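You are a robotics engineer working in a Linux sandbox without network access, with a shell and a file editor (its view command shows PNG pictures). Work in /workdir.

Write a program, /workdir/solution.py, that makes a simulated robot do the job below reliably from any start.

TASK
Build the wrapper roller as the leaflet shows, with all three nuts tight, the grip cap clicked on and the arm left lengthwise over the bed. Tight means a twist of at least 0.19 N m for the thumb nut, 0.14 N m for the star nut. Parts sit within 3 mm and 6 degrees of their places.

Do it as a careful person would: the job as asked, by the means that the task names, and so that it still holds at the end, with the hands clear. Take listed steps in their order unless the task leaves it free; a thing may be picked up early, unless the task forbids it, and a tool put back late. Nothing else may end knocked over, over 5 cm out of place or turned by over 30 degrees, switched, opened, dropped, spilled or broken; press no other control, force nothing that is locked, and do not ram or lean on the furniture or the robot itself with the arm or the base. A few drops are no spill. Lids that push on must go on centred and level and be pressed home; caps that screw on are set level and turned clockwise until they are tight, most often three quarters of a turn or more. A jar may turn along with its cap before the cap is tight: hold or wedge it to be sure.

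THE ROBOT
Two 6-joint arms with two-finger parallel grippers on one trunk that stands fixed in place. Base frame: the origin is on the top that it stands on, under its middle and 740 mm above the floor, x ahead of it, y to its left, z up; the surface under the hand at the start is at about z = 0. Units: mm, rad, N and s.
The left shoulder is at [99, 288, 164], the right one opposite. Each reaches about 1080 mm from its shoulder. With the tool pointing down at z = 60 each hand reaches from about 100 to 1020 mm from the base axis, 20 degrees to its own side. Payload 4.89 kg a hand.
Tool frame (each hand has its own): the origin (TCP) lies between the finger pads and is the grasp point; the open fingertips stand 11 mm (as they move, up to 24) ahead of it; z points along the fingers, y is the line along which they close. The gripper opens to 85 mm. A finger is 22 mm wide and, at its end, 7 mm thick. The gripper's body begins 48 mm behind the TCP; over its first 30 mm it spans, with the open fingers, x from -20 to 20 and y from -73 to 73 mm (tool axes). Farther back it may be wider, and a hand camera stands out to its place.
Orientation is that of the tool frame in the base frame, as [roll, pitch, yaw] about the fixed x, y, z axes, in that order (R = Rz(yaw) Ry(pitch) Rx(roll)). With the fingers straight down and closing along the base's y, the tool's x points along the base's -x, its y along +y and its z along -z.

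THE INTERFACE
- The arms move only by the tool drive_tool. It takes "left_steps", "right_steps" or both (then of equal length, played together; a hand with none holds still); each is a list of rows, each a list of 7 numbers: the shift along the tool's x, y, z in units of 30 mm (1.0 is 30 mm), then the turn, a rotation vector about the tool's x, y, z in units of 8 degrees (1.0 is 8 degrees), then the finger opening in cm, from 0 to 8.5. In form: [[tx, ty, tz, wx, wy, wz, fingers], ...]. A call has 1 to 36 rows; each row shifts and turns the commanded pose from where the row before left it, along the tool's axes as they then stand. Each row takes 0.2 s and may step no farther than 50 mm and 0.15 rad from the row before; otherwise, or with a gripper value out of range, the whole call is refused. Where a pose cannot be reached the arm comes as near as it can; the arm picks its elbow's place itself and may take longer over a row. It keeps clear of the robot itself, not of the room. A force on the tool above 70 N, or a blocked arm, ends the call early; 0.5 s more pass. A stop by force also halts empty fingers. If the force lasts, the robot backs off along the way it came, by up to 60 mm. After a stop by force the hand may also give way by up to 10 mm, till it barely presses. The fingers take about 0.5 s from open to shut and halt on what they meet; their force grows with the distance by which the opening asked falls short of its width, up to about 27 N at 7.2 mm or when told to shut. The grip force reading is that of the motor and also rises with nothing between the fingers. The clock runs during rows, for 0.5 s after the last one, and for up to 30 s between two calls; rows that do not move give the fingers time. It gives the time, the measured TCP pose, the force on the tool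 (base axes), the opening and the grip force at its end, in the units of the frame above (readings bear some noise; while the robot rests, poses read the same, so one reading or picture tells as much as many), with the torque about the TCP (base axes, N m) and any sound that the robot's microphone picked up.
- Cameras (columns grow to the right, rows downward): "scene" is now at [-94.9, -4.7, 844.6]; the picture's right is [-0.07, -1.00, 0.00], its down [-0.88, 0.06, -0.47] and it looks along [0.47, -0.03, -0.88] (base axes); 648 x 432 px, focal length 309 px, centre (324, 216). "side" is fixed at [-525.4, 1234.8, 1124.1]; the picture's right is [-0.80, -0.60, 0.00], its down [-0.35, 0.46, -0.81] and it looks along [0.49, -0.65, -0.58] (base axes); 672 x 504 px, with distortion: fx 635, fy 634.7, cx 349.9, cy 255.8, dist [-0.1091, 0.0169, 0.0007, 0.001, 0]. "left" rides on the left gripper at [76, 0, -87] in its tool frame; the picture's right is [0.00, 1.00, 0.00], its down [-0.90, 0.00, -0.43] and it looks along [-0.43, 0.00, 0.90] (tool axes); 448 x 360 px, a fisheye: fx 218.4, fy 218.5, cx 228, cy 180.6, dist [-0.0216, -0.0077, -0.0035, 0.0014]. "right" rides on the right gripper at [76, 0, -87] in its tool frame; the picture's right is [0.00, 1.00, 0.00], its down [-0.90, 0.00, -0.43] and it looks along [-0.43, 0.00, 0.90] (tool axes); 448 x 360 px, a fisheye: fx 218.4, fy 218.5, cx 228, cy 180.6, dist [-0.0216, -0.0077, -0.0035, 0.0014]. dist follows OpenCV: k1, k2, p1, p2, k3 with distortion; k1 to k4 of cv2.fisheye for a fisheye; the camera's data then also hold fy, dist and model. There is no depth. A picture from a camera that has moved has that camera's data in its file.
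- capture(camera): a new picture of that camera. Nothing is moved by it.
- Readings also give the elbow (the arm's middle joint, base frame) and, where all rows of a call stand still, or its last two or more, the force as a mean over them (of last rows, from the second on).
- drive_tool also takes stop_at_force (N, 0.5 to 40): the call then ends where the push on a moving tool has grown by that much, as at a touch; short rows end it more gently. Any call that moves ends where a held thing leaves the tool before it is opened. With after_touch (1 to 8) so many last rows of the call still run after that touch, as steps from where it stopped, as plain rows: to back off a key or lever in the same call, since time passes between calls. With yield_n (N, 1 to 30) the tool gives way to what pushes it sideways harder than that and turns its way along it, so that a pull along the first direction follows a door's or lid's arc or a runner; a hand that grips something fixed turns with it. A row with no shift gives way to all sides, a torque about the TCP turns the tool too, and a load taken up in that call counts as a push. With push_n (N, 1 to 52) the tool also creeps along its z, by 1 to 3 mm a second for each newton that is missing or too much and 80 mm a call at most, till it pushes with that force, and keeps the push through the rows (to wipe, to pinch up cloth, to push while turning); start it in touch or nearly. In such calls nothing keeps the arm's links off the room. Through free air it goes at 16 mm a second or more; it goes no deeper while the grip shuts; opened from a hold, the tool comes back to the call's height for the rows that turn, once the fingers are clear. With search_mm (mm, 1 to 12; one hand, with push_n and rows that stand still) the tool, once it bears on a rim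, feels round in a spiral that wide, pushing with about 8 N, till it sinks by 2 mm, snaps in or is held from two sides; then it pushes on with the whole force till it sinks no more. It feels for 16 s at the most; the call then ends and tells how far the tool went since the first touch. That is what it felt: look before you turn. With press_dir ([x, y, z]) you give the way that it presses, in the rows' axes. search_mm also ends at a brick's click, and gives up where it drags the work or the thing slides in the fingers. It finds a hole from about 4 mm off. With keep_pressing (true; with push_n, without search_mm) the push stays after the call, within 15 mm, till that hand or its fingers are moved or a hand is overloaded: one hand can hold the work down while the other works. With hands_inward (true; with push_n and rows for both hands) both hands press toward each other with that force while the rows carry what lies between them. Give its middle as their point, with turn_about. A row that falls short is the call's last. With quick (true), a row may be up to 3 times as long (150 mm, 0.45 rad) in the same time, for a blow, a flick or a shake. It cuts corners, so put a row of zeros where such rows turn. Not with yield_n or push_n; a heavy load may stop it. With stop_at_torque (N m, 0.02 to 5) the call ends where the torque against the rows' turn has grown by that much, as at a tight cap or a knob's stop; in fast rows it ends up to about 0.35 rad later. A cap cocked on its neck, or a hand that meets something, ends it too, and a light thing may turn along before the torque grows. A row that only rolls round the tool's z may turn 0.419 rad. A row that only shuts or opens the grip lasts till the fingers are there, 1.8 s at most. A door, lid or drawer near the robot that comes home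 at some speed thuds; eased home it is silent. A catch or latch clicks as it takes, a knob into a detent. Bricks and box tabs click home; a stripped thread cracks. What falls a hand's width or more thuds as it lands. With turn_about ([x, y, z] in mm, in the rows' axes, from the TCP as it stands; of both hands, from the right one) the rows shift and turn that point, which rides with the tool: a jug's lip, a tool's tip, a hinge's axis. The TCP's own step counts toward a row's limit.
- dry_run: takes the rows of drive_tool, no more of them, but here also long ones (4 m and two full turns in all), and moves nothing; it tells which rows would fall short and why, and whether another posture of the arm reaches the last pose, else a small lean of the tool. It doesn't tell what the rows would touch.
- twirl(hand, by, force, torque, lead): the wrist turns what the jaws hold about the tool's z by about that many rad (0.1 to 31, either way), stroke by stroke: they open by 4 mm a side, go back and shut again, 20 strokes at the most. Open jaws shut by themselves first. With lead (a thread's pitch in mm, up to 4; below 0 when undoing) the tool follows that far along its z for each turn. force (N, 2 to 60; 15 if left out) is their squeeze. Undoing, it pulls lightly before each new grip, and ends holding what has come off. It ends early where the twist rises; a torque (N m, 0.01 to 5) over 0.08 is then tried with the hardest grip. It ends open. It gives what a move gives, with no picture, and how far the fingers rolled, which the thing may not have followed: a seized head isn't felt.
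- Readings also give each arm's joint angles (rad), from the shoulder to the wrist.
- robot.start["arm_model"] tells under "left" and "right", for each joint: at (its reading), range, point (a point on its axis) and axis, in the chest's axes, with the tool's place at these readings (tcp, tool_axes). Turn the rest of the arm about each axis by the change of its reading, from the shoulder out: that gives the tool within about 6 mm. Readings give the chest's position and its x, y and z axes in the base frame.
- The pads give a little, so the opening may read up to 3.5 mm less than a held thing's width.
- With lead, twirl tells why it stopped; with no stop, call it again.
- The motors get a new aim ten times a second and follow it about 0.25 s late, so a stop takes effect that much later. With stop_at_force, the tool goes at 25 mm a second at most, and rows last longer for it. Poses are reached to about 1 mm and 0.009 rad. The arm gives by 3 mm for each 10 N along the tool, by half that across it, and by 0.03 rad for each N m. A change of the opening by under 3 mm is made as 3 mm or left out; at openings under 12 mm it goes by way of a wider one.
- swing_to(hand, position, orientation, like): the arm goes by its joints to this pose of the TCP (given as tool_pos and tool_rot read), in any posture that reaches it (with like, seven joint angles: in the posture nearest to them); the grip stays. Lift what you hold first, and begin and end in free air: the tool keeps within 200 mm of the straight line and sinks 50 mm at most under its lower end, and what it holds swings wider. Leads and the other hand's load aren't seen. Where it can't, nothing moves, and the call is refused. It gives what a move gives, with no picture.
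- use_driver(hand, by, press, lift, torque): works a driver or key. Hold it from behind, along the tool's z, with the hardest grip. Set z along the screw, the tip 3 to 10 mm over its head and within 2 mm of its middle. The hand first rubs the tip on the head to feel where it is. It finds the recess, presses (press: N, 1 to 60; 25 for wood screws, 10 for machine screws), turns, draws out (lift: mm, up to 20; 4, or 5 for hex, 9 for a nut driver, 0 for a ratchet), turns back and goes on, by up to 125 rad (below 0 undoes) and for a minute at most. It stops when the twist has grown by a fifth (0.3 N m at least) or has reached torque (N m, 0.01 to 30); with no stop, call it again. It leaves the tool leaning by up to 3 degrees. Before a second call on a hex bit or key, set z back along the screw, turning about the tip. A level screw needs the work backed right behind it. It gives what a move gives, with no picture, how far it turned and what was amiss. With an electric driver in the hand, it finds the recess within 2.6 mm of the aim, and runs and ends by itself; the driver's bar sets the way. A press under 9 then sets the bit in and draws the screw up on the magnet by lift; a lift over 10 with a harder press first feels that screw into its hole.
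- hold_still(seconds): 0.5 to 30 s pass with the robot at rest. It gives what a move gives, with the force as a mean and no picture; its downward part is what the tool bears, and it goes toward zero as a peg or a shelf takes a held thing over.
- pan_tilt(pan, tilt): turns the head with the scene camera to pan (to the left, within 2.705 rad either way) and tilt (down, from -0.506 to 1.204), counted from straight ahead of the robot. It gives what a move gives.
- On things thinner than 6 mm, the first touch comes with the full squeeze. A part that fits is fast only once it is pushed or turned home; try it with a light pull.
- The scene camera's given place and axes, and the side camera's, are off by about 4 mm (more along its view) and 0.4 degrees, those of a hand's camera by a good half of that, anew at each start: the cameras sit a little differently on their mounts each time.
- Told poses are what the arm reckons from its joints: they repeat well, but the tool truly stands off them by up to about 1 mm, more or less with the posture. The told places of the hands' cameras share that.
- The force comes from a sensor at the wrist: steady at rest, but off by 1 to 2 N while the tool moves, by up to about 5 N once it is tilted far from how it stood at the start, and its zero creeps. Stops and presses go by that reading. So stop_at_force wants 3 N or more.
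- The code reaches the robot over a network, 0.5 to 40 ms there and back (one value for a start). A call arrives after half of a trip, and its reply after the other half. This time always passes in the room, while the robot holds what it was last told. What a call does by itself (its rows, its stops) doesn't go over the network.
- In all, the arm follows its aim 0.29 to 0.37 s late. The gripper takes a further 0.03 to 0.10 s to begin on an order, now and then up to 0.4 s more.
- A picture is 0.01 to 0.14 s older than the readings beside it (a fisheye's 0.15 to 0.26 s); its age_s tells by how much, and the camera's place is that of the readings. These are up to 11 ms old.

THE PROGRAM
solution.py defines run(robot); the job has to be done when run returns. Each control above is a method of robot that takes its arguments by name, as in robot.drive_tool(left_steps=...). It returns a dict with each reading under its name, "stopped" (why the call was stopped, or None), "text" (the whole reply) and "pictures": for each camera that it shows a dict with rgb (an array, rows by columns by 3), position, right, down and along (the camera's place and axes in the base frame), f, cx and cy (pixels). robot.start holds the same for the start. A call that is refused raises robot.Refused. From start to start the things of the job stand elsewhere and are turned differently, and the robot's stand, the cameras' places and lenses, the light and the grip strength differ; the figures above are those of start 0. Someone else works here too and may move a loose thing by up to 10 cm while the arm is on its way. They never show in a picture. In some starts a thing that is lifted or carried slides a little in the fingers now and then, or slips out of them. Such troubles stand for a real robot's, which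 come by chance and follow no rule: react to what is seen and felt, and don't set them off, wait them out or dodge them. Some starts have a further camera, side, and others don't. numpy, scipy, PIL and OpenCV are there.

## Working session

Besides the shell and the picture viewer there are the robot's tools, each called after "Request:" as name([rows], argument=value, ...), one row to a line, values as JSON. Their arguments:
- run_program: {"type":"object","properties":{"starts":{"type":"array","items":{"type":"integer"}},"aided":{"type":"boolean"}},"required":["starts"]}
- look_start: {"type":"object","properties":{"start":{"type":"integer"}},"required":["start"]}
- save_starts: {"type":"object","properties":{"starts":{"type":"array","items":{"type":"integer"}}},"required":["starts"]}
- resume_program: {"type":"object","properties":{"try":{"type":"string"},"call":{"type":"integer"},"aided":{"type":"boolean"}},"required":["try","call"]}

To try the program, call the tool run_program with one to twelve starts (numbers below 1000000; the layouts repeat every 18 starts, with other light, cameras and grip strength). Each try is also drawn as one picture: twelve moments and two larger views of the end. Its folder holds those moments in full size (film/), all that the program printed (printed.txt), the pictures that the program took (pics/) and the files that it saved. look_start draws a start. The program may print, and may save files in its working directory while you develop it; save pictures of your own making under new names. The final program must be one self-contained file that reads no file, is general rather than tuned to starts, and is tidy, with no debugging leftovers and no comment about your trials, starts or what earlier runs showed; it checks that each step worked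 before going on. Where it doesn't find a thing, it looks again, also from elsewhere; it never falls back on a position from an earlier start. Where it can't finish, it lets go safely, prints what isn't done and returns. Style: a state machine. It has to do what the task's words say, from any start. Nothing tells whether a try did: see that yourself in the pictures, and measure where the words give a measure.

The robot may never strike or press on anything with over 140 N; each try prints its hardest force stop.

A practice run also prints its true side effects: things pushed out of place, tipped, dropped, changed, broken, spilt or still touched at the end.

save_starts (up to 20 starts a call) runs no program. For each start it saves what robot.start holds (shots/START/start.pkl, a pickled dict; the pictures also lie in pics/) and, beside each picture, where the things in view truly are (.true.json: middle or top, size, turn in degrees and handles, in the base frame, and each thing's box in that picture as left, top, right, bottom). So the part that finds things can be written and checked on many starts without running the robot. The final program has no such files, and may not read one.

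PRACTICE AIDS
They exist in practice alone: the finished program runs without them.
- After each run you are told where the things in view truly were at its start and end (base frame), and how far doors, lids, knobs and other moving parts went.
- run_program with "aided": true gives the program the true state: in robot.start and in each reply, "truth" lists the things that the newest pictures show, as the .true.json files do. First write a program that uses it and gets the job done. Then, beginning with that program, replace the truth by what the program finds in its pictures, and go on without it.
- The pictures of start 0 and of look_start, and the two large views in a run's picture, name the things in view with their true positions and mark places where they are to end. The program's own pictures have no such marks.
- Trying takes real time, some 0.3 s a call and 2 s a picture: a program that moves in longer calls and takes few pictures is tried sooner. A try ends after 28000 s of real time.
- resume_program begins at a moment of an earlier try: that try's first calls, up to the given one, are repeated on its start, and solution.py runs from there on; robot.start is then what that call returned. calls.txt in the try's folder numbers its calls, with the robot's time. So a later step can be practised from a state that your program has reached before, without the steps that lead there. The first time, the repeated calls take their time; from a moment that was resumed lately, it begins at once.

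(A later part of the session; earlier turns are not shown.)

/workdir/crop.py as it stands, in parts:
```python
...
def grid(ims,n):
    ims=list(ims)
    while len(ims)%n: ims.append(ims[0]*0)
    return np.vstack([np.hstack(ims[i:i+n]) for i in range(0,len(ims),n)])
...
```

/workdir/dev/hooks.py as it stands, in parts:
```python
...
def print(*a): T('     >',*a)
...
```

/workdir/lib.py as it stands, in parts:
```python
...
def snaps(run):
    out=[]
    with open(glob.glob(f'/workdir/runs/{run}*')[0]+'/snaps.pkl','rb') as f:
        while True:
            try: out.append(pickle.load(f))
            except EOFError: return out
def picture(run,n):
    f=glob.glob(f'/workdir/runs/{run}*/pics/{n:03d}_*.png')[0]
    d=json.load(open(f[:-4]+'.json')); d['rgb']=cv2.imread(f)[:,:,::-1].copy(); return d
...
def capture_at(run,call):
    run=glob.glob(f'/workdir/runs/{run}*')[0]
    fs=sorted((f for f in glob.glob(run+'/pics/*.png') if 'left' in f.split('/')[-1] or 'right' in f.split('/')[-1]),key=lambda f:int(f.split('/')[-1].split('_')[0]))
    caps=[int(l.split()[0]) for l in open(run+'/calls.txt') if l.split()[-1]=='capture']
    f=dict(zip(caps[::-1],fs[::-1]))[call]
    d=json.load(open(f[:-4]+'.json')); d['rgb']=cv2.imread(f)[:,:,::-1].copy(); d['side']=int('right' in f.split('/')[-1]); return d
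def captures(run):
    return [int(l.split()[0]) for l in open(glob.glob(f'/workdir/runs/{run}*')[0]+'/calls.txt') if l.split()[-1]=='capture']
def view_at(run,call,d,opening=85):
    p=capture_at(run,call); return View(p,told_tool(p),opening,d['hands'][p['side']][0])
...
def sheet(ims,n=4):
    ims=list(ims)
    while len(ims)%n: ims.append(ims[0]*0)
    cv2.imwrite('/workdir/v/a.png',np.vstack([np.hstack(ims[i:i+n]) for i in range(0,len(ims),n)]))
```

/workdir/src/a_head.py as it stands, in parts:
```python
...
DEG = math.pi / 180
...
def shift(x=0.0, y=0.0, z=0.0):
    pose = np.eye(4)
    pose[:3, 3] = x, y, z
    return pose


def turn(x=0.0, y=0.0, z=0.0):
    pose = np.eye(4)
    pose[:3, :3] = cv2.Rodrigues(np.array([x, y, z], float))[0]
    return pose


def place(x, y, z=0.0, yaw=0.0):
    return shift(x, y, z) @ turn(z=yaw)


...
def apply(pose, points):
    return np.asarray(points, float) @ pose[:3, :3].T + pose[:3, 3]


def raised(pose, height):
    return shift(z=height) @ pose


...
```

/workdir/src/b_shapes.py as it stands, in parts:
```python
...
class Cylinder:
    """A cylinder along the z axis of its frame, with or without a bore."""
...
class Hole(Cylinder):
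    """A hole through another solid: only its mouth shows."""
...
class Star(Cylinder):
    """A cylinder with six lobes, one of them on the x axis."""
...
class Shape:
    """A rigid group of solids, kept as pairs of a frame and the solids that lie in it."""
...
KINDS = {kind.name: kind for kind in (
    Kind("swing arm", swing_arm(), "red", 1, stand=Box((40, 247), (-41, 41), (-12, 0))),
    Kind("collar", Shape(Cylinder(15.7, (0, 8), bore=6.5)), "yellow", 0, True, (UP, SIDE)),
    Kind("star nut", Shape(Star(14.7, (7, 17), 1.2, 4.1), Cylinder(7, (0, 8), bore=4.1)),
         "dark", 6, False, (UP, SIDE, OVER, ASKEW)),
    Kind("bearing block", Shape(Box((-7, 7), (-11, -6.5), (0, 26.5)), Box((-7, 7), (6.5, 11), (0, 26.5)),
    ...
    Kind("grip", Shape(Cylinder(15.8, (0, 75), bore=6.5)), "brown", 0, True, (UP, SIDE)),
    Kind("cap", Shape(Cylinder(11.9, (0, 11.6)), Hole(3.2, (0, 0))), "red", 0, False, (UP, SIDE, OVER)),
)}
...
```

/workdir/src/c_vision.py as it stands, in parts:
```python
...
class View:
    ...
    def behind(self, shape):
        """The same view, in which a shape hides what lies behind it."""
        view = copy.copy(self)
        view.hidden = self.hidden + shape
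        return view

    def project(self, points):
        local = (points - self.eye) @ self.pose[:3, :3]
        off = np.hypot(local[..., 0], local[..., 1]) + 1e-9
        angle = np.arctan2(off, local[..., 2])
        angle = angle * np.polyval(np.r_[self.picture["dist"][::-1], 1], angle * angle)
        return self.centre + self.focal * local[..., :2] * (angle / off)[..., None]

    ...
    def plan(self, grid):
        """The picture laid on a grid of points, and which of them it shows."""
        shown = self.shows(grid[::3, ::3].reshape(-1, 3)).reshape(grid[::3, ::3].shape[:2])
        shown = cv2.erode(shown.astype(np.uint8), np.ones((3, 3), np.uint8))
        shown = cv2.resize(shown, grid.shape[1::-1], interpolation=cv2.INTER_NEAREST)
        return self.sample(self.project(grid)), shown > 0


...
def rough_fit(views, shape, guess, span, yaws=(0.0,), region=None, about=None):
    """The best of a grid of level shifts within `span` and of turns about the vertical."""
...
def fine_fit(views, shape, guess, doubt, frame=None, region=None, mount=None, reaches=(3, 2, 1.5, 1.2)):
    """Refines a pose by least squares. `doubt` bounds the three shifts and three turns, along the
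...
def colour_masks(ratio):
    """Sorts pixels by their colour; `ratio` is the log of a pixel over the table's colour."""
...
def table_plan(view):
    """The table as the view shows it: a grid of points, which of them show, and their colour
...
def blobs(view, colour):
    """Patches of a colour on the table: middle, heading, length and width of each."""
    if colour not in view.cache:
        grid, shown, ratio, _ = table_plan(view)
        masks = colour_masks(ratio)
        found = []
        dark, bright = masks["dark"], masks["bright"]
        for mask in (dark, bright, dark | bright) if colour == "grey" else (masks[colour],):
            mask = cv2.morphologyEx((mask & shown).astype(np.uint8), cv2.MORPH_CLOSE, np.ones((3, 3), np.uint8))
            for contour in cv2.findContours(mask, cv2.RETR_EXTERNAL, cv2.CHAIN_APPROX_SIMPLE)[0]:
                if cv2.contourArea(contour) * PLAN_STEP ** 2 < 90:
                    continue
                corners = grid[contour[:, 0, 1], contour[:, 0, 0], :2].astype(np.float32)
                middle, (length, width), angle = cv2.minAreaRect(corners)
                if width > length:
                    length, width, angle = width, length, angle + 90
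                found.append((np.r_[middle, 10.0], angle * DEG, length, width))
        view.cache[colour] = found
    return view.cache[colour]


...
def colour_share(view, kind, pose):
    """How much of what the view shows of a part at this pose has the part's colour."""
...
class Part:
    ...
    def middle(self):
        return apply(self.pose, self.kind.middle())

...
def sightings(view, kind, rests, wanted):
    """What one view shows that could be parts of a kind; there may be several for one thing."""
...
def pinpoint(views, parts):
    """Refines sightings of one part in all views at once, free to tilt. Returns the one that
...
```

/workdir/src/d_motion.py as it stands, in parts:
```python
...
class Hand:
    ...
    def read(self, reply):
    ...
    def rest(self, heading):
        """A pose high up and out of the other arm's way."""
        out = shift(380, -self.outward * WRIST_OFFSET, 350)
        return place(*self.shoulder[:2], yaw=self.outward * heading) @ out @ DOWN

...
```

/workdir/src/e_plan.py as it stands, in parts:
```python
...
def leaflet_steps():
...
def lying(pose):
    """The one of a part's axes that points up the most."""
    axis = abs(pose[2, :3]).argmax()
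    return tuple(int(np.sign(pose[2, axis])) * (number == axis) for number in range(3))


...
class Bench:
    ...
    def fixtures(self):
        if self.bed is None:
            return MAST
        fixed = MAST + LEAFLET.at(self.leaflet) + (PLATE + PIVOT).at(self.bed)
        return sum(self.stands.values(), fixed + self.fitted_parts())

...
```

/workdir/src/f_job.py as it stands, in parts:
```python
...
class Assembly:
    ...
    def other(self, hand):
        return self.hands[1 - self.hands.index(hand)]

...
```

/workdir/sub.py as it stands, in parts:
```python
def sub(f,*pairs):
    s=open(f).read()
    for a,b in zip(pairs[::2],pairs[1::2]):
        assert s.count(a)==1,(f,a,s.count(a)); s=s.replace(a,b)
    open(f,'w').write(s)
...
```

View /workdir/v/a.png

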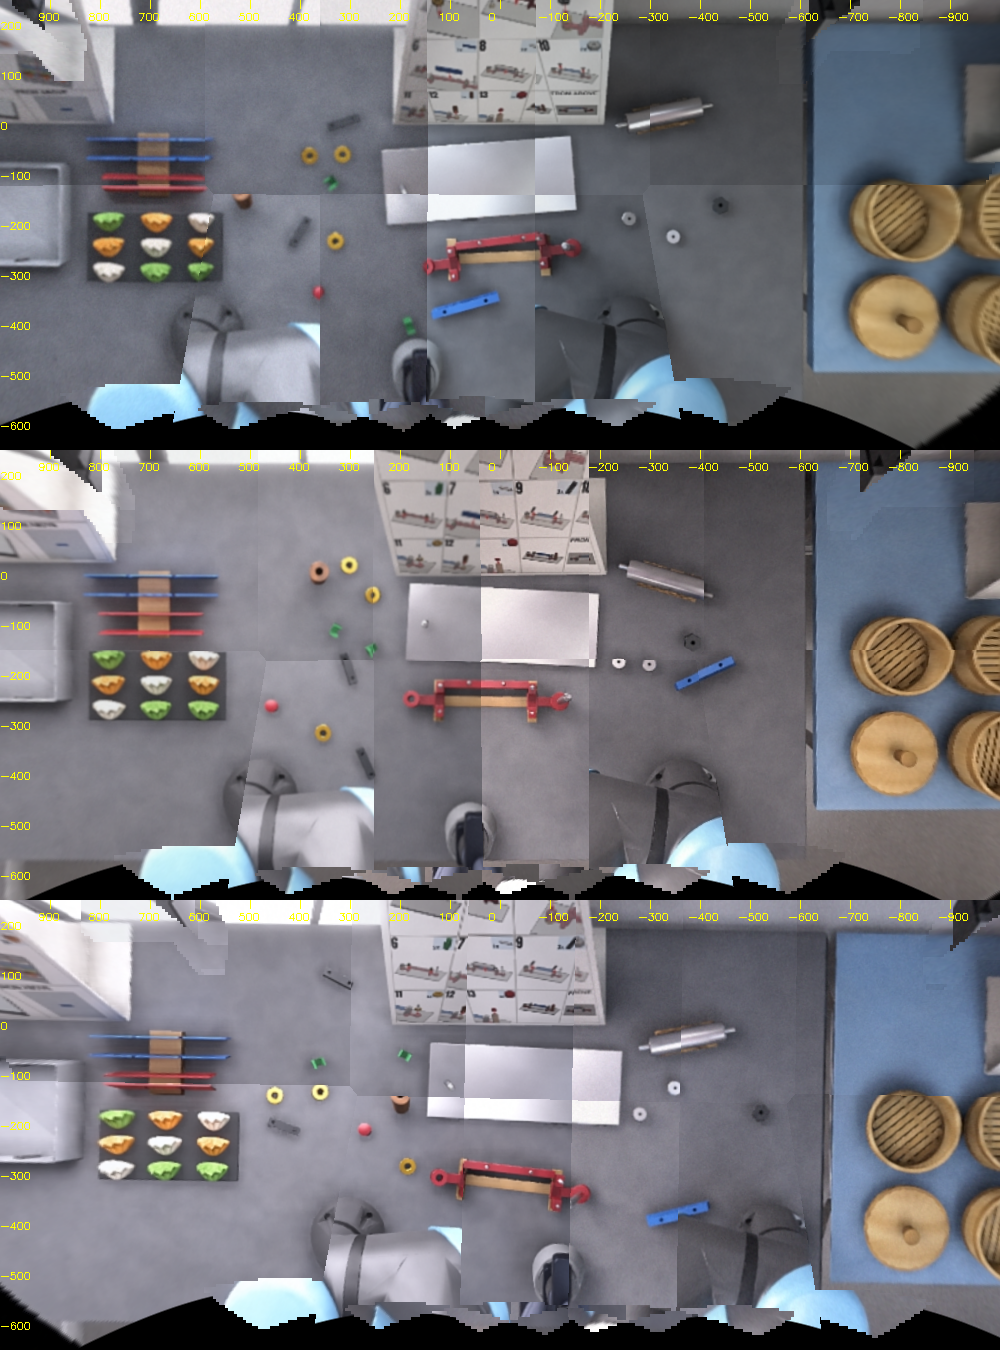

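```bash
cd /workdir && grep -v "   [lr] drive" runs/031_start21/trace.txt | awk '$1>=181 && $1<=436' | grep -v "loose \[" | cut -c1-200; awk '$1>=349 && $1<=356' runs/031_start21/trace.txt | cut -c1-200
```

```text
181   300 DROPPED star nut 70 60
181   300 RECOVER
183   302   dry right hand would fall short: row 2 (row 2: the arm would meet the other arm; short by 16.0 mm and 0.0 rad; no clear posture reaches the last pose from here; it 
185   304 ===== 3 star nut
185   304 SEARCH
194   321    pinpoint 3 12 ('star nut', array([ 265.66, -311.61,   10.03]), array([ 0.  , -0.11, -0.99]))
194   321    fit 8 pin
194   321 ===== 3 star nut
195   321 PLAN right part [ 265.54 -310.7    18.48] grasp [ 11.94   0.    -6.13 155.88   0.    90.  ] pick [-29.99 322.58  53.5   14.32 -14.49] goal [ -0.   0.  17. 180.   0.   0.] cpu 0.2
195   321 PICK
198   328    fit 9 pick q=0.41 seen=1.00 d= [-0.45 -0.56  0.    0.    0.   -1.04] at [ 265.11 -313.12   18.48] -50.7
202   335    fit 10 check_hold q=0.32 seen=0.91 d= [ 1.26 -0.01 -0.   -0.   -0.    0.61] at [ 264.73 -311.8    18.45] -51.3
202   335    SLID [-0.83  0.95  0.  ]
203   337 CARRY
205   344 SET_DOWN
210   351 ===== 3 star nut
211   351 PLAN right part [ 221.5 -135.    15.9] grasp [ 10.47   0.    26.27  68.88   0.   166.3 ] pick [ 21.46 438.18  42.95  14.99 -15.53] goal [  0.   0.   0.  -0.   0. 180.] cpu 0.2
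211   351 PICK
214   356   !! Setback the star nut is no longer where it was
214   356 RECOVER
217   360 ===== 3 star nut
217   360 SEARCH
226   374    pinpoint 3 4 None
275   448    pinpoint 3 11 ('star nut', array([ 203.01, -146.04,    8.43]), array([0.03, 0.  , 1.  ]))
275   448    fit 11 pin
275   448 ===== 3 star nut
279   460 PLAN left part [ 203.15 -145.87   -0.07] grasp [ 0.    0.   28.43  0.    0.    0.  ] pick [-63.19 572.25   0.57   1.36 -17.59] goal [  0.   0.   0.   0.   0. 120.] cpu 0.3
279   460 PICK
282   468    fit 12 pick q=0.70 seen=1.00 d= [ 0.22  0.25  0.   -0.   -0.    1.08] at [ 203.37 -146.49   -0.07] -79.7
286   474    fit 13 check_hold q=0.64 seen=1.00 d= [ 0.04  0.04 -0.    0.   -0.   -0.34] at [ 203.61 -146.41   -0.07] -79.4
287   476 CARRY
289   478 SET_DOWN
294   486 ===== 14 grip cap
297   493 PLAN right part [243.5  398.32   0.  ] grasp [ 0.   0.  27.4  0.   0.   0. ] pick [ 68.18 827.85   0.     0.     6.83] goal [  0.   0.   0.   0.   0. 105.] cpu 0.5
297   493 PICK
302   510    fit 14 pick q=0.86 seen=1.00 d= [-0.51  0.38  0.    0.   -0.    0.  ] at [240.36 396.95   0.  ] 75.0
306   516    fit 15 check_hold q=0.72 seen=0.63 d= [ 0.22  0.05 -0.   -0.   -0.   -0.05] at [240.35 396.73  -0.  ] 75.1
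308   520 DROPPED cap 70 60
308   520 RECOVER
311   523 ===== 14 grip cap
311   523 SEARCH
315   535   dry left hand would fall short: row 6, 7 (row 6: the arm would meet the robot's body; short by 10.0 mm and 0.017 rad; no clear posture reaches the last pose from he
316   535   dry left hand would fall short: row 5, 6 (row 5: the arm would meet the robot's body; short by 10.0 mm and 0.017 rad; no clear posture reaches the last pose from he
317   535   dry left hand would fall short: row 5, 6 (row 5: the arm would meet the robot's body; short by 9.0 mm and 0.017 rad; no clear posture reaches the last pose from her
318   535   dry left hand would fall short: row 5, 6 (row 5: the arm would meet the robot's body; short by 8.0 mm and 0.017 rad; no clear posture reaches the last pose from her
319   535   dry left hand would fall short: row 5, 6 (row 5: the arm would meet the robot's body; short by 5.0 mm and 0.017 rad; no clear posture reaches the last pose from her
320   535   dry left hand would fall short: row 5, 6 (row 5: the arm would meet the robot's body; short by 6.0 mm and 0.017 rad; no clear posture reaches the last pose from her
321   535   dry left hand would fall short: row 9, 10 (row 9: the arm would meet the robot's body; short by 30.0 mm and 0.244 rad; no clear posture reaches the last pose from h
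322   535   dry left hand would fall short: row 9, 10 (row 9: the arm would meet the robot's body; short by 30.0 mm and 0.227 rad; no clear posture reaches the last pose from h
323   535   dry left hand would fall short: row 9, 10 (row 9: the arm would meet the robot's body; short by 11.0 mm and 0.105 rad; no clear posture reaches the last pose from h
324   535   dry left hand would fall short: row 9, 10 (row 9: the arm would meet the robot's body; short by 11.0 mm and 0.087 rad; no clear posture reaches the last pose from h
325   535   dry left hand would fall short: row 9, 10 (row 9: the arm would meet the robot's body; short by 5.0 mm and 0.052 rad; no clear posture reaches the last pose from he
326   535   dry left hand would fall short: row 9, 10 (row 9: the arm would meet the robot's body; short by 5.0 mm and 0.052 rad; no clear posture reaches the last pose from he
327   535   dry left hand would fall short: row 6, 7 (row 6: the arm would meet the robot's body; short by 30.0 mm and 0.122 rad; no clear posture reaches the last pose from he
328   535   dry left hand would fall short: row 5, 6 (row 5: the arm would meet the robot's body; short by 30.0 mm and 0.105 rad; no clear posture reaches the last pose from he
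329   535   dry left hand would fall short: row 5, 6 (row 5: the arm would meet the robot's body; short by 11.0 mm and 0.052 rad; no clear posture reaches the last pose from he
330   535   dry left hand would fall short: row 5, 6 (row 5: the arm would meet the robot's body; short by 11.0 mm and 0.035 rad; no clear posture reaches the last pose from he
331   535   dry left hand would fall short: row 5, 6 (row 5: the arm would meet the robot's body; short by 4.0 mm and 0.017 rad; no clear posture reaches the last pose from her
332   535   dry left hand would fall short: row 5, 6 (row 5: the arm would meet the robot's body; short by 5.0 mm and 0.017 rad; no clear posture reaches the last pose from her
333   535   dry left hand would fall short: row 13, 14 (row 13: the arm would meet the robot's body; short by 11.0 mm and 0.14 rad; no clear posture reaches the last pose from 
334   535   dry left hand would fall short: row 13, 14 (row 13: the arm would meet the robot's body; short by 12.0 mm and 0.14 rad; no clear posture reaches the last pose from 
335   535   dry left hand would fall short: row 13, 14 (row 13: the arm would meet the robot's body; short by 9.0 mm and 0.122 rad; no clear posture reaches the last pose from 
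336   535   dry left hand would fall short: row 13, 14 (row 13: the arm would meet the robot's body; short by 9.0 mm and 0.122 rad; no clear posture reaches the last pose from 
337   535   dry left hand would fall short: row 13, 14 (row 13: the arm would meet the robot's body; short by 5.0 mm and 0.087 rad; no clear posture reaches the last pose from 
338   535   dry left hand would fall short: row 13, 14 (row 13: the arm would meet the robot's body; short by 6.0 mm and 0.087 rad; no clear posture reaches the last pose from 
339   535   dry left hand would fall short: row 9, 10 (row 9: the arm would meet the robot's body; short by 23.0 mm and 0.0 rad; no clear posture reaches the last pose from her
340   535   dry left hand would fall short: row 9, 10 (row 9: the arm would meet the robot's body; short by 23.0 mm and 0.0 rad; no clear posture reaches the last pose from her
341   535   dry left hand would fall short: row 9 (row 9: the arm would meet the robot's body; short by 35.0 mm and 0.0 rad; no clear posture reaches the last pose from here; i
342   535   dry left hand would fall short: row 9 (row 9: the arm would meet the robot's body; short by 35.0 mm and 0.0 rad; no clear posture reaches the last pose from here; i
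348   548    pinpoint 2 6 ('cap', array([239.65, 393.42,   6.64]), array([-0.01,  0.02, -1.  ]))
348   548    fit 16 pin
348   548 ===== 14 grip cap
349   548 PLAN left part [239.59 393.31  12.44] grasp [ 16.1    0.   -11.68 155.88   0.    90.  ] pick [ 53.33 306.95  58.56  -5.71   3.46] goal [  -0.     -5.02    8.7  -120.     -0.     -0.  ] cpu 0
349   548 PICK
352   552    fit 17 pick q=0.67 seen=1.00 d= [-0.51  0.13 -0.   -0.    0.   -0.02] at [240.01 393.44  12.44] 60.0
354   556   !! Setback the fingers met something on the way to the cap
354   556 RECOVER
357   560 ===== 14 grip cap
357   560 SEARCH
358   560   dry left hand would fall short: row 6, 7 (row 6: the arm would meet the robot's body; short by 8.0 mm and 0.122 rad; no clear posture reaches the last pose from her
359   560   dry left hand would fall short: row 6, 7 (row 6: the arm would meet the robot's body; short by 9.0 mm and 0.122 rad; no clear posture reaches the last pose from her
360   560   dry left hand would fall short: row 6, 7 (row 6: the arm would meet the robot's body; short by 12.0 mm and 0.122 rad; no clear posture reaches the last pose from he
361   560   dry left hand would fall short: row 6, 7 (row 6: the arm would meet the robot's body; short by 13.0 mm and 0.122 rad; no clear posture reaches the last pose from he
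362   560   dry left hand would fall short: row 6, 7 (row 6: the arm would meet the robot's body; short by 13.0 mm and 0.087 rad; no clear posture reaches the last pose from he
363   560   dry left hand would fall short: row 6, 7 (row 6: the arm would meet the robot's body; short by 13.0 mm and 0.087 rad; no clear posture reaches the last pose from he
364   560   dry left hand would fall short: row 7, 8 (row 7: the arm would meet the robot's body; short by 39.0 mm and 0.192 rad; no clear posture reaches the last pose from he
365   560   dry left hand would fall short: row 7, 8 (row 7: the arm would meet the robot's body; short by 39.0 mm and 0.192 rad; no clear posture reaches the last pose from he
366   560   dry left hand would fall short: row 7, 8 (row 7: the arm would meet the robot's body; short by 43.0 mm and 0.209 rad; no clear posture reaches the last pose from he
367   560   dry left hand would fall short: row 7, 8 (row 7: the arm would meet the robot's body; short by 41.0 mm and 0.192 rad; no clear posture reaches the last pose from he
368   560   dry left hand would fall short: row 7, 8 (row 7: the arm would meet the robot's body; short by 36.0 mm and 0.175 rad; no clear posture reaches the last pose from he
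369   560   dry left hand would fall short: row 7, 8 (row 7: the arm would meet the robot's body; short by 37.0 mm and 0.175 rad; no clear posture reaches the last pose from he
370   560   dry left hand would fall short: row 10, 11 (row 10: the arm would meet the robot's body; short by 41.0 mm and 0.244 rad; no clear posture reaches the last pose from
371   560   dry left hand would fall short: row 10, 11 (row 10: the arm would meet the robot's body; short by 40.0 mm and 0.244 rad; no clear posture reaches the last pose from
372   560   dry left hand would fall short: row 10, 11 (row 10: the arm would meet the robot's body; short by 43.0 mm and 0.244 rad; no clear posture reaches the last pose from
373   560   dry left hand would fall short: row 10, 11 (row 10: the arm would meet the robot's body; short by 41.0 mm and 0.244 rad; no clear posture reaches the last pose from
374   560   dry left hand would fall short: row 10, 11 (row 10: the arm would meet the robot's body; short by 36.0 mm and 0.192 rad; no clear posture reaches the last pose from
375   560   dry left hand would fall short: row 10, 11 (row 10: the arm would meet the robot's body; short by 35.0 mm and 0.192 rad; no clear posture reaches the last pose from
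376   560   dry left hand would fall short: row 11, 12 (row 11: the arm would meet the robot's body; short by 51.0 mm and 0.262 rad; no clear posture reaches the last pose from
377   560   dry left hand would fall short: row 11, 12 (row 11: the arm would meet the robot's body; short by 50.0 mm and 0.244 rad; no clear posture reaches the last pose from
378   560   dry left hand would fall short: row 10, 11, 12 (row 10: the arm would meet the robot's body; short by 7.0 mm and 0.035 rad; no clear posture reaches the last pose f
379   560   dry left hand would fall short: row 10, 11, 12 (row 10: the arm would meet the robot's body; short by 4.0 mm and 0.017 rad; no clear posture reaches the last pose f
380   560   dry left hand would fall short: row 11, 12 (row 11: the arm would meet the robot's body; short by 47.0 mm and 0.227 rad; no clear posture reaches the last pose from
381   560   dry left hand would fall short: row 11, 12 (row 11: the arm would meet the robot's body; short by 47.0 mm and 0.227 rad; no clear posture reaches the last pose from
382   560   dry left hand would fall short: row 15, 16 (row 15: the arm would meet the robot's body; short by 4.0 mm and 0.0 rad; no clear posture reaches the last pose from he
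383   560   dry left hand would fall short: row 13, 14 (row 13: the arm would meet the robot's body; short by 4.0 mm and 0.0 rad; no clear posture reaches the last pose from he
384   560   dry left hand would fall short: row 15 (row 15: the arm would meet the robot's body; short by 16.0 mm and 0.0 rad; no clear posture reaches the last pose from here;
385   560   dry left hand would fall short: row 13 (row 13: the arm would meet the robot's body; short by 16.0 mm and 0.0 rad; no clear posture reaches the last pose from here;
392   577    pinpoint 2 6 ('cap', array([239.8 , 393.49,   6.99]), array([-0.01,  0.03, -1.  ]))
392   577    fit 18 pin
392   577 ===== 14 grip cap
393   577 PLAN left part [239.76 393.31  12.79] grasp [ 16.1    0.   -11.68 155.88   0.    90.  ] pick [ 53.05 306.87  58.15  -5.65   4.11] goal [  -0.     -5.02    8.7  -120.     -0.     -0.  ] cpu 0
393   577 PICK
396   582    fit 19 pick q=0.72 seen=1.00 d= [-0.59 -0.27 -0.   -0.    0.    0.05] at [240.11 393.98  12.79] 60.0
400   588    fit 20 check_hold q=0.60 seen=0.69 d= [ 0.87  0.03 -0.   -0.    0.    0.13] at [239.25 393.47  12.8 ] 59.9
401   590 CARRY
403   596 SET_DOWN
408   605 ===== 14 grip cap
409   605 PLAN left part [392.1  384.98  11.9 ] grasp [16.1   0.   23.28  0.   60.    0.  ] pick [  31.43  391.74   26.89  -13.84 -154.76] goal [ 0. -0.  0. -0.  0. 40.] cpu 0.2
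409   605 PICK
412   613    fit 21 pick q=0.75 seen=1.00 d= [-0.37 -0.82 -0.   -0.    0.    4.84] at [392.17 385.68  11.9 ] 67.3
416   619    fit 22 check_hold q=0.63 seen=0.62 d= [-2.95 -0.02 -0.   -0.   -0.   -0.23] at [390.98 382.97  11.9 ] -115.0
416   619    SLID [-1.21 -2.69 -0.  ]
417   621 CARRY
420   632 SET_DOWN
425   641 ===== 14 grip cap
426   641 PLAN left part [395. 390.  -0.] grasp [ 0.   0.  27.4  0.   0.   0. ] pick [ 18.37 308.39  -0.    -0.    -8.37] goal [ 0.  0.  0.  0.  0. 45.] cpu 0.3
426   641 PICK
429   646    fit 23 pick q=0.72 seen=1.00 d= [-0.38  0.15  0.   -0.   -0.    0.  ] at [397.25 391.03   0.  ] 10.0
433   652    fit 24 check_hold q=0.54 seen=0.64 d= [-0.83  0.03 -0.    0.   -0.    0.04] at [398.14 390.72  -0.  ] 10.0
434   654 CARRY
436   656 SET_DOWN
349   548 PLAN left part [239.59 393.31  12.44] grasp [ 16.1    0.   -11.68 155.88   0.    90.  ] pick [ 53.33 306.95  58.56  -5.71   3.46] goal [  -0.     -5.02    8.7  -120.     -0.     -0.  ] cpu 0
349   548 PICK
351   552    l drive 15  [284.2, 470.9, 69.0] F [-1.66, 0.0, 1.99] M [0.22, -0.31, 0.16] w 38.7  
352   552    fit 17 pick q=0.67 seen=1.00 d= [-0.51  0.13 -0.   -0.    0.   -0.02] at [240.01 393.44  12.44] 60.0
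353   554    l drive 6  [266.7, 440.9, 48.5] F [-1.56, 0.43, 1.43] M [0.12, -0.23, 0.14] w 38.7  
354   556    l drive 12 {'force': 8} [253.7, 415.5, 31.5] F [-2.0, -0.4, 1.6] M [0.17, -0.31, 0.15] w 38.7 row 9: TOUCH 
354   556   !! Setback the fingers met something on the way to the cap
354   556 RECOVER
355   558    l drive 3  [253.8, 415.5, 31.0] F [-1.66, -0.13, 2.1] M [0.17, -0.29, 0.13] w 45.3  
```

```bash
cd /workdir && python3 - <<'E'
from lib import *
run='031_start21'
caps=captures(run)
def crop(call,pt,h=28):
    p=capture_at(run,call); d=[d for d in snaps(run)][0]
    v=view_at(run,call,d); c=v.project(np.array(pt,float)); k=160/h
    M=np.array([[k,0,160-k*c[0]],[0,k,160-k*c[1]]])
    im=cv2.warpAffine(v.picture['rgb'][:,:,::-1],M,(320,320),flags=cv2.INTER_CUBIC); cv2.putText(im,str(call),(4,16),0,.5,(0,255,255)); return im
print([c for c in caps if 180<c<436])
near=lambda c:min(caps,key=lambda x:abs(x-c))
ims=[crop(near(302),(240,397,6)),crop(near(348),(240,393,6)),crop(near(352),(240,393,6)),crop(near(396),(240,393,6)),
 crop(near(412),(392,385,12)),crop(near(416),(392,385,12)),crop(near(429),(397,391,6)),crop(near(194),(265,-312,9)),
 crop(near(198),(265,-312,9),36),crop(near(202),(265,-312,9),36),crop(near(214),(215,-140,9),50),crop(near(226),(205,-145,9),36)]
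sheet(ims)
E
```

```text
[188, 191, 194, 198, 202, 214, 220, 223, 226, 231, 234, 237, 240, 243, 246, 251, 254, 257, 260, 263, 266, 269, 272, 275, 282, 286, 302, 306, 345, 348, 352, 389, 392, 396, 400, 412, 416, 429, 433]
```

View /workdir/v/a.png

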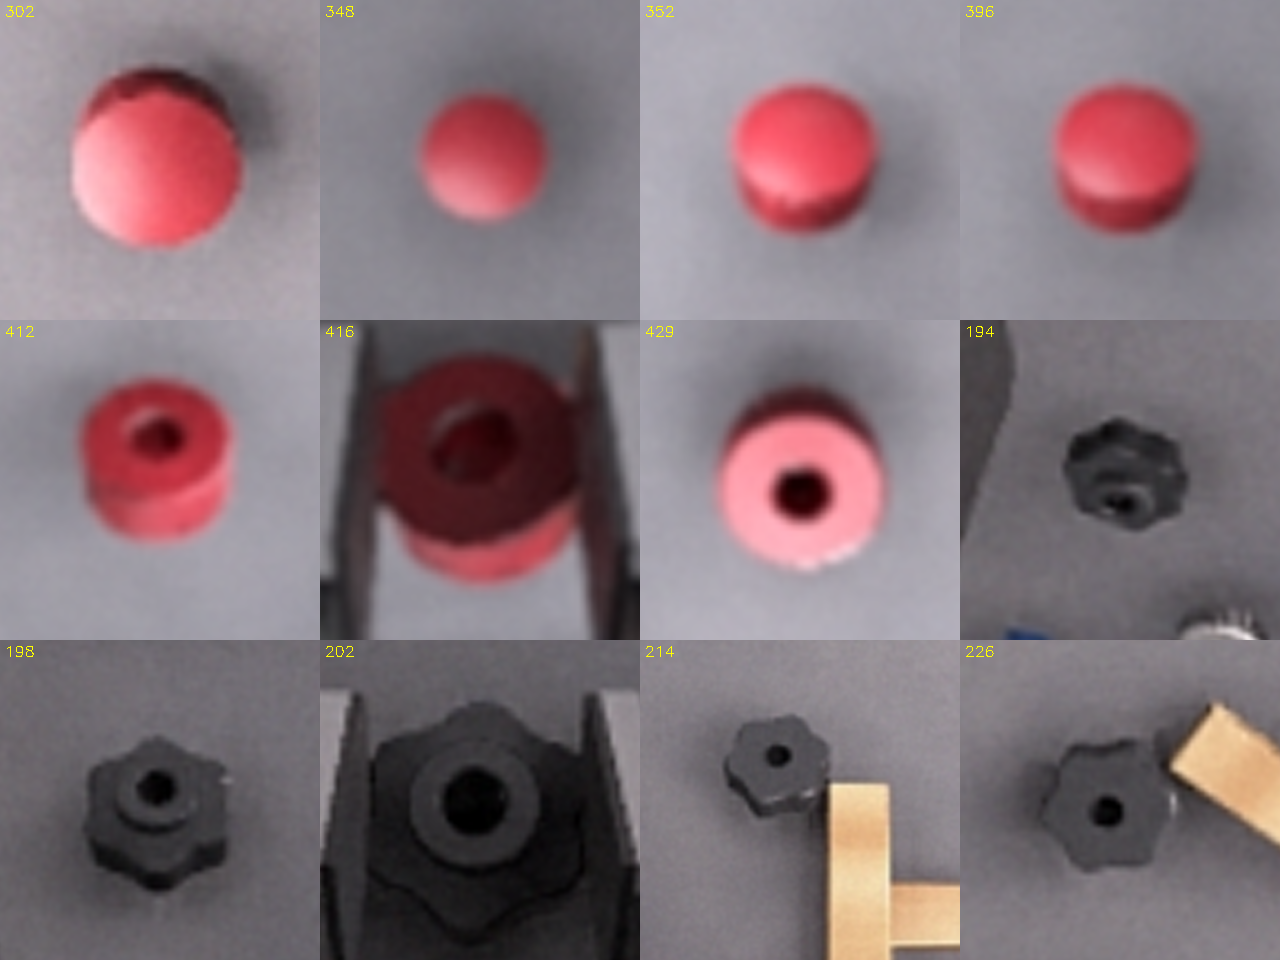

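```bash
cd /workdir && cat > t1.py <<'E'
from lib import *
run='031_start21'; S=snaps(run)
def bench_at(call):
    d=[d for d in S if d['n']<=call][-1]; b=Bench(); b.bed,b.arm,b.leaflet=d['bed'],d['arm'],d['leaflet']
    b.loose=[Part(KINDS[k],p,s) for k,p,s in d['loose']]; steps=leaflet_steps(); b.fitted=[steps[i] for i in d['fitted']]; return d,b
def test(calls,name,op=85):
    d,b=bench_at(calls[0]); kind=KINDS[name]
    b.loose=[p for p in b.loose if p.kind is not kind]
    views=[view_at(run,c,d,op).behind(b.fixtures()) for c in calls]
    rests=[raised(kind.rest(up),h) for up in kind.ups for h in (0,10)]
    found=sorted([p for v in views for p in sightings(v,kind,rests,b.unknown)],key=lambda p:-p.score)[:12]
    print(name,calls)
    for part in found:
        pose,_=rough_fit(views,kind.shape,part.pose,4,about=part.middle())
        fit=fine_fit(views,kind.shape,pose,[3,3,2,.1,.1,.1],shift(*apply(pose,kind.middle())))
        col=max(colour_share(v,kind,fit.pose) for v in views); sc=fit.quality*(.4+.6*col)
        print('  ',lying(part.pose),f'{part.score:.2f} q {fit.quality:.2f} col {col:.2f} len {fit.length:.0f} merit {(sc-.25)*fit.length:.0f}',apply(fit.pose,kind.middle()),fit.pose[2,:3])
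    p=pinpoint(views,found); print('  ->',p and (p.middle(),p.pose[2,:3]))
if __name__=='__main__':
    test([345,348],'cap'); test([389,392],'cap'); test([429],'cap',39); test([412],'cap',39)
    test([188,191,194],'star nut'); test([220,223,226],'star nut'); test([269,272,275],'star nut')
E
python3 t1.py
```

```text
cap [345, 348]
   (np.int64(0), np.int64(0), np.int64(1)) 0.89 q 0.91 col 1.00 len 94 merit 62 [239.16 393.48   6.03] [0.01 0.02 1.  ]
   (np.int64(0), np.int64(0), np.int64(1)) 0.85 q 0.91 col 1.00 len 93 merit 61 [239.13 393.48   6.05] [0.   0.03 1.  ]
   (np.int64(0), np.int64(0), np.int64(-1)) 0.77 q 0.79 col 1.00 len 126 merit 68 [239.13 393.46   6.14] [-0.    0.02 -1.  ]
   (np.int64(0), np.int64(0), np.int64(-1)) 0.74 q 0.79 col 1.00 len 126 merit 68 [239.13 393.46   6.16] [-0.    0.02 -1.  ]
   (np.int64(1), np.int64(0), np.int64(0)) 0.69 q 0.64 col 1.00 len 116 merit 45 [235.68 391.02  11.11] [1.   0.   0.02]
   (np.int64(1), np.int64(0), np.int64(0)) 0.32 q 0.61 col 1.00 len 115 merit 42 [238.88 392.88   9.19] [ 1.   -0.   -0.02]
  -> (array([239.13, 393.46,   6.16]), array([-0.  ,  0.02, -1.  ]))
cap [389, 392]
   (np.int64(0), np.int64(0), np.int64(1)) 0.88 q 0.92 col 1.00 len 93 merit 62 [239.23 393.31   6.53] [0.03 0.02 1.  ]
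   (np.int64(0), np.int64(0), np.int64(1)) 0.82 q 0.92 col 1.00 len 93 merit 62 [239.23 393.32   6.51] [0.03 0.02 1.  ]
   (np.int64(0), np.int64(0), np.int64(-1)) 0.77 q 0.81 col 1.00 len 125 merit 69 [239.21 393.3    6.71] [-0.02  0.02 -1.  ]
   (np.int64(0), np.int64(0), np.int64(-1)) 0.74 q 0.81 col 1.00 len 125 merit 69 [239.2  393.31   6.7 ] [-0.02  0.02 -1.  ]
   (np.int64(1), np.int64(0), np.int64(0)) 0.71 q 0.67 col 1.00 len 115 merit 48 [236.75 391.25  10.73] [1.   0.   0.02]
   (np.int64(1), np.int64(0), np.int64(0)) 0.38 q 0.47 col 1.00 len 115 merit 25 [240.48 392.89  11.83] [ 1.   -0.   -0.01]
  -> (array([239.21, 393.3 ,   6.71]), array([-0.02,  0.02, -1.  ]))
cap [429]
   (np.int64(0), np.int64(0), np.int64(1)) 0.72 q 0.71 col 1.00 len 79 merit 36 [396.32 391.     5.78] [ 0.   -0.01  1.  ]
   (np.int64(0), np.int64(0), np.int64(-1)) 0.66 q 0.66 col 1.00 len 98 merit 40 [396.25 390.98   5.89] [-0.   -0.01 -1.  ]
   (np.int64(1), np.int64(0), np.int64(0)) 0.46 q 0.49 col 1.00 len 83 merit 20 [394.53 390.46  11.75] [ 1.    0.   -0.03]
  -> (array([396.25, 390.98,   5.89]), array([-0.  , -0.01, -1.  ]))
cap [412]
   (np.int64(1), np.int64(0), np.int64(0)) 0.74 q 0.81 col 1.00 len 76 merit 42 [393.73 389.68  11.22] [ 1.   -0.   -0.05]
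   (np.int64(1), np.int64(0), np.int64(0)) 0.65 q 0.67 col 1.00 len 106 merit 44 [383.77 540.19  11.08] [1.   0.   0.01]
   (np.int64(1), np.int64(0), np.int64(0)) 0.55 q 0.58 col 0.89 len 118 merit 35 [424.32 540.12  12.03] [1. 0. 0.]
   (np.int64(0), np.int64(0), np.int64(-1)) 0.46 q 0.50 col 1.00 len 94 merit 24 [390.42 383.85   5.93] [ 0.08 -0.08 -0.99]
   (np.int64(0), np.int64(0), np.int64(1)) 0.42 q 0.53 col 1.00 len 75 merit 21 [390.15 383.49   5.32] [-0.06 -0.06  1.  ]
   (np.int64(0), np.int64(0), np.int64(1)) 0.36 q 0.41 col 0.94 len 76 merit 11 [421.13 546.13   5.3 ] [0.1 0.  1. ]
   (np.int64(0), np.int64(0), np.int64(-1)) 0.30 q 0.35 col 0.95 len 100 merit 9 [421.19 546.16   5.21] [-0.1   0.01 -0.99]
   (np.int64(0), np.int64(0), np.int64(1)) 0.25 q 0.31 col 1.00 len 99 merit 6 [379.69 546.21   5.43] [0.03 0.01 1.  ]
   (np.int64(0), np.int64(0), np.int64(-1)) 0.23 q 0.27 col 1.00 len 121 merit 2 [379.73 546.23   5.57] [-0.04  0.   -1.  ]
  -> (array([383.77, 540.19,  11.08]), array([1.  , 0.  , 0.01]))
star nut [188, 191, 194]
   (np.int64(0), np.int64(0), np.int64(1)) 0.73 q 0.52 col 1.00 len 168 merit 46 [ 265.26 -309.86   10.64] [ 0.67 -0.01  0.74]
   (np.int64(0), np.int64(0), np.int64(-1)) 0.61 q 0.65 col 1.00 len 229 merit 91 [ 266.62 -312.13    9.37] [-0.   -0.11 -0.99]
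   (np.int64(1), np.int64(0), np.int64(0)) 0.60 q 0.50 col 1.00 len 172 merit 43 [ 271.81 -319.05   16.16] [ 1.   -0.   -0.08]
   (np.int64(0), np.int64(0), np.int64(1)) 0.60 q 0.62 col 1.00 len 156 merit 58 [ 265.05 -309.83    6.32] [-0.01 -0.07  1.  ]
   (np.int64(0), np.int64(0), np.int64(-1)) 0.59 q 0.65 col 1.00 len 229 merit 91 [ 266.64 -312.17    9.32] [-0.   -0.11 -0.99]
   (np.int64(0), np.int64(0), np.int64(1)) 0.58 q 0.62 col 1.00 len 157 merit 59 [ 265.16 -310.16    6.06] [ 0.   -0.06  1.  ]
   (np.int64(1), np.int64(0), np.int64(0)) 0.58 q 0.52 col 1.00 len 185 merit 49 [ 260.88 -306.02   15.4 ] [ 0.99 -0.02 -0.11]
   (np.int64(0), np.int64(0), np.int64(1)) 0.55 q 0.63 col 1.00 len 157 merit 59 [ 265.16 -310.22    6.03] [ 0.   -0.06  1.  ]
   (np.int64(1), np.int64(0), np.int64(0)) 0.54 q 0.53 col 0.90 len 34 merit 8 [ 298.7  -411.43   15.86] [ 1. -0.  0.]
   (np.int64(0), np.int64(0), np.int64(1)) 0.51 q 0.43 col 0.98 len 153 merit 27 [ 263.86 -315.24   10.34] [ 0.69 -0.    0.73]
   (np.int64(1), np.int64(0), np.int64(0)) 0.51 q 0.41 col 1.00 len 159 merit 26 [ 261.58 -304.97   15.69] [ 1.    0.01 -0.07]
   (np.int64(0), np.int64(0), np.int64(-1)) 0.48 q 0.66 col 1.00 len 229 merit 93 [ 266.27 -312.32    9.5 ] [ 0.01 -0.12 -0.99]
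  -> (array([ 266.27, -312.32,    9.5 ]), array([ 0.01, -0.12, -0.99]))
star nut [220, 223, 226]
   (np.int64(0), np.int64(0), np.int64(1)) 0.47 q 0.31 col 1.00 len 109 merit 6 [  46.52 -348.29   12.16] [0.67 0.03 0.74]
   (np.int64(1), np.int64(0), np.int64(0)) 0.32 q 0.71 col 0.00 len 32 merit 1 [ 279.91 -411.88   16.35] [ 1.   -0.   -0.03]
   (np.int64(0), np.int64(0), np.int64(1)) 0.31 q 0.35 col 0.50 len 118 merit -1 [ 21.07 -70.17  11.31] [ 0.67 -0.04  0.74]
   (np.int64(0), np.int64(0), np.int64(1)) 0.27 q 0.61 col 0.30 len 115 merit 12 [224.57  39.47  13.68] [0.68 0.07 0.73]
   (np.int64(1), np.int64(0), np.int64(0)) 0.22 q 0.49 col 0.04 len 132 merit -6 [225.58  55.63  16.55] [ 1.   0.  -0.1]
  -> (array([224.57,  39.47,  13.68]), array([0.68, 0.07, 0.73]))
star nut [269, 272, 275]
   (np.int64(0), np.int64(0), np.int64(1)) 0.57 q 0.52 col 1.00 len 81 merit 22 [ 112.3  -371.2    11.71] [ 0.7  -0.02  0.71]
   (np.int64(1), np.int64(0), np.int64(0)) 0.47 q 0.39 col 1.00 len 189 merit 27 [ 191.53 -149.63   17.96] [ 1.    0.01 -0.08]
   (np.int64(0), np.int64(0), np.int64(1)) 0.44 q 0.24 col 0.96 len 114 merit -2 [  4.93 -67.06  12.37] [0.65 0.02 0.76]
   (np.int64(0), np.int64(0), np.int64(1)) 0.42 q 0.74 col 0.99 len 186 merit 91 [ 203.37 -147.02    8.38] [ 0.02 -0.    1.  ]
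   (np.int64(0), np.int64(0), np.int64(1)) 0.32 q 0.61 col 0.99 len 187 merit 66 [ 207.14 -148.21    9.55] [0.52 0.04 0.85]
   (np.int64(0), np.int64(0), np.int64(1)) 0.30 q 0.38 col 0.73 len 149 merit 10 [ 11.46 -72.45  12.  ] [ 0.69 -0.04  0.72]
   (np.int64(0), np.int64(0), np.int64(-1)) 0.28 q 0.48 col 0.97 len 277 merit 62 [ 204.1  -145.65    9.24] [-0.15  0.03 -0.99]
   (np.int64(0), np.int64(0), np.int64(1)) 0.26 q 0.50 col 0.33 len 63 merit 3 [229.93  41.43  11.68] [ 0.72 -0.02  0.69]
   (np.int64(0), np.int64(0), np.int64(1)) 0.24 q 0.64 col 0.23 len 135 merit 13 [419.58 -86.71  21.96] [ 0.67 -0.01  0.74]
   (np.int64(0), np.int64(0), np.int64(1)) 0.23 q 0.30 col 0.19 len 111 merit -11 [ 255.1  -394.54   11.77] [ 0.7  -0.03  0.72]
  -> (array([ 203.37, -147.02,    8.38]), array([ 0.02, -0.  ,  1.  ]))
```

```bash
cd /workdir && cat > t2.py <<'E'
from t1 import *
ims=[]
for c in (220,223,226,272):
    d,b=bench_at(c); v=view_at(run,c,d); grid,shown,ratio,_=table_plan(v); m=colour_masks(ratio)['dark']&shown
    im=v.plan(grid)[0][:,:,::-1].astype(np.uint8).copy(); im[m]=im[m]*0.5+np.array([0,0,120])
    i,j=np.unravel_index(np.linalg.norm(grid[...,:2]-(203,-146),axis=2).argmin(),m.shape)
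    ims.append(cv2.resize(im[i-50:i+50,j-50:j+50],(320,320),interpolation=cv2.INTER_NEAREST))
    print(c,[(np.round(p[:2]),round(l),round(w)) for p,h,l,w in blobs(v,'dark') if np.hypot(*(p[:2]-(203,-146)))<80], ratio[i,j-4:j+4].mean(1))
sheet(ims)
E
python3 t2.py
```

```text
220 [(array([ 225., -134.]), 111, 47)] [-0.28 -0.48 -1.11 -1.92 -2.25 -1.96 -1.26 -0.57]
223 [(array([ 229., -138.]), 114, 45)] [-0.48 -0.51 -0.75 -1.18 -1.62 -1.79 -1.54 -0.96]
226 [(array([ 207., -140.]), 75, 42)] [-1.17 -1.61 -1.8  -1.98 -1.58 -0.84 -0.5  -0.46]
272 [(array([ 227., -138.]), 113, 47)] [-0.4  -0.51 -0.87 -1.49 -1.91 -2.   -1.66 -0.96]
```

View /workdir/v/a.png

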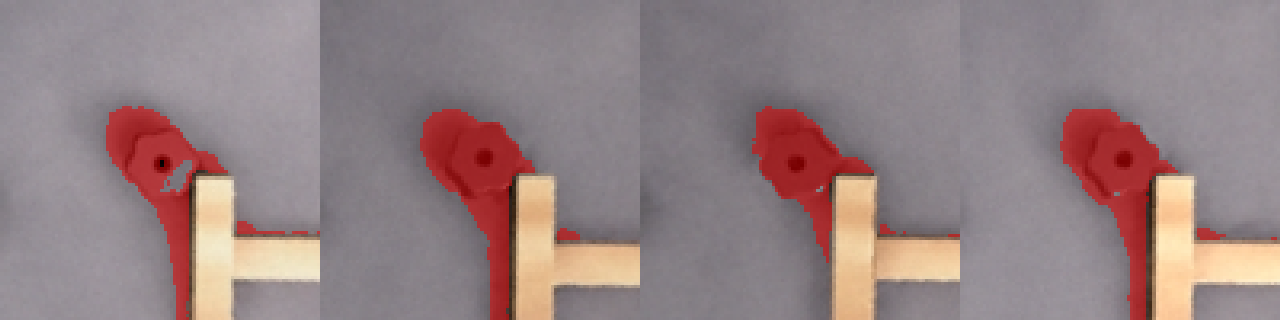

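```bash
cd /workdir && ls *.py && cat sub.py && cp -r src src_bak_031 && python3 - <<'E'
exec(open('sub.py').read())
sub('src/c_vision.py','''        masks = colour_masks(ratio)
        found = []
        dark, bright = masks["dark"], masks["bright"]
        for mask in (dark, bright, dark | bright) if colour == "grey" else (masks[colour],):
''','''        masks, found = colour_masks(ratio), []
        darks = [masks["dark"] & (ratio.mean(-1) < level) for level in (-0.2, -0.33, -0.46)]
        greys = [*darks[:2], masks["bright"], masks["dark"] | masks["bright"]]
        for mask in {"dark": darks, "grey": greys}.get(colour, [masks[colour]]):
''','''                found.append((np.r_[middle, 10.0], angle * DEG, length, width))
''','''                if all(np.hypot(*(middle - other[0][:2])) + abs(length - other[2]) > 4 for other in found):
                    found.append((np.r_[middle, 10.0], angle * DEG, length, width))
''')
sub('src/b_shapes.py','Hole(3.2, (0, 0))','Hole(4.1, (0, 0))','Cylinder(7, (0, 8), bore=4.1)','Cylinder(8, (0, 8), bore=4.1)')
E
cat > t3.py <<'E'
from t1 import *
d,b=bench_at(188)
views=[view_at(run,c,d,o) for c,o in ((188,85),(191,85),(194,85),(198,46))]
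for r in (7,7.5,8,8.5,9):
  for z in (6,7,8):
    sh=Shape(Star(14.7,(z,17),1.2,4.1),Cylinder(r,(0,z+1),bore=4.1))
    best=max((fine_fit(views,sh,rough_fit(views,sh,place(265.5,-311.5,17,y*DEG)@turn(x=math.pi),3)[0],[2,2,.5,.01,.01,.1]) for y in range(0,60,10)),key=lambda f:f.quality)
    print(r,z,round(best.quality,3),best.pose[:3,3])
d,b=bench_at(429)
views=[view_at(run,429,d,39)]
for r in (3.2,3.6,4,4.4):
  for h in (11.6,13,15):
    sh=Shape(Cylinder(11.9,(0,11.6)),Hole(r,(0,0)))
    f=fine_fit(views,sh,rough_fit(views,sh,place(396,391,h)@turn(x=math.pi),5)[0],[2,2,.1,.05,.05,0]); print(r,h,round(f.quality,3),f.pose[:3,3],f.pose[2,:3])
E
python3 t3.py
```

```text
crop.py
dims.py
dims2.py
dryplan.py
ev1.py
ev2.py
fits.py
lay.py
leaf.py
lib.py
mk.py
mont.py
neigh.py
offs.py
ortho.py
pack.py
pics.py
sheet.py
solution.py
sub.py
summ.py
t1.py
t2.py
t3.py
up.py
def sub(f,*pairs):
    s=open(f).read()
    for a,b in zip(pairs[::2],pairs[1::2]):
        assert s.count(a)==1,(f,a,s.count(a)); s=s.replace(a,b)
    open(f,'w').write(s)
def between(f,a,b,new):
    s=open(f).read(); assert s.count(a)==1,(f,a,s.count(a)); i=s.index(a); j=s.index(b,i) if b else len(s)
    open(f,'w').write(s[:i]+new+s[j:])
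7 6 0.537 [ 265.99 -313.07   16.98]
7 7 0.503 [ 266.11 -313.39   17.15]
7 8 0.465 [ 266.11 -313.19   17.18]
7.5 6 0.57 [ 266.01 -312.87   16.95]
7.5 7 0.526 [ 265.97 -312.77   17.13]
7.5 8 0.5 [ 266.09 -312.59   16.75]
8 6 0.595 [ 266.19 -312.84   16.79]
8 7 0.547 [ 266.37 -312.34   16.89]
8 8 0.544 [ 266.2  -312.62   16.62]
8.5 6 0.599 [ 266.58 -312.27   16.53]
8.5 7 0.564 [ 266.6  -311.98   16.71]
8.5 8 0.563 [ 266.47 -312.39   16.47]
9 6 0.603 [ 266.6  -312.21   16.67]
9 7 0.587 [ 266.76 -311.91   16.85]
9 8 0.571 [ 266.79 -311.84   17.06]
3.2 11.6 0.662 [396.32 390.95  11.6 ] [-0. -0. -1.]
3.2 13 0.662 [395.7  391.03  13.  ] [-0. -0. -1.]
3.2 15 0.649 [394.84 391.01  15.  ] [-0.  0. -1.]
3.6 11.6 0.702 [396.33 390.95  11.6 ] [-0. -0. -1.]
3.6 13 0.705 [395.7  391.01  13.  ] [-0. -0. -1.]
3.6 15 0.698 [394.83 391.03  15.  ] [-0.  0. -1.]
4 11.6 0.742 [396.37 391.08  11.6 ] [-0. -0. -1.]
4 13 0.749 [395.75 391.09  13.  ] [-0. -0. -1.]
4 15 0.741 [394.89 390.97  15.  ] [-0.  0. -1.]
4.4 11.6 0.755 [396.4  391.13  11.6 ] [-0.  0. -1.]
4.4 13 0.756 [395.76 391.03  13.  ] [-0.01 -0.   -1.  ]
4.4 15 0.744 [394.9  390.92  15.  ] [-0.01 -0.   -1.  ]
```

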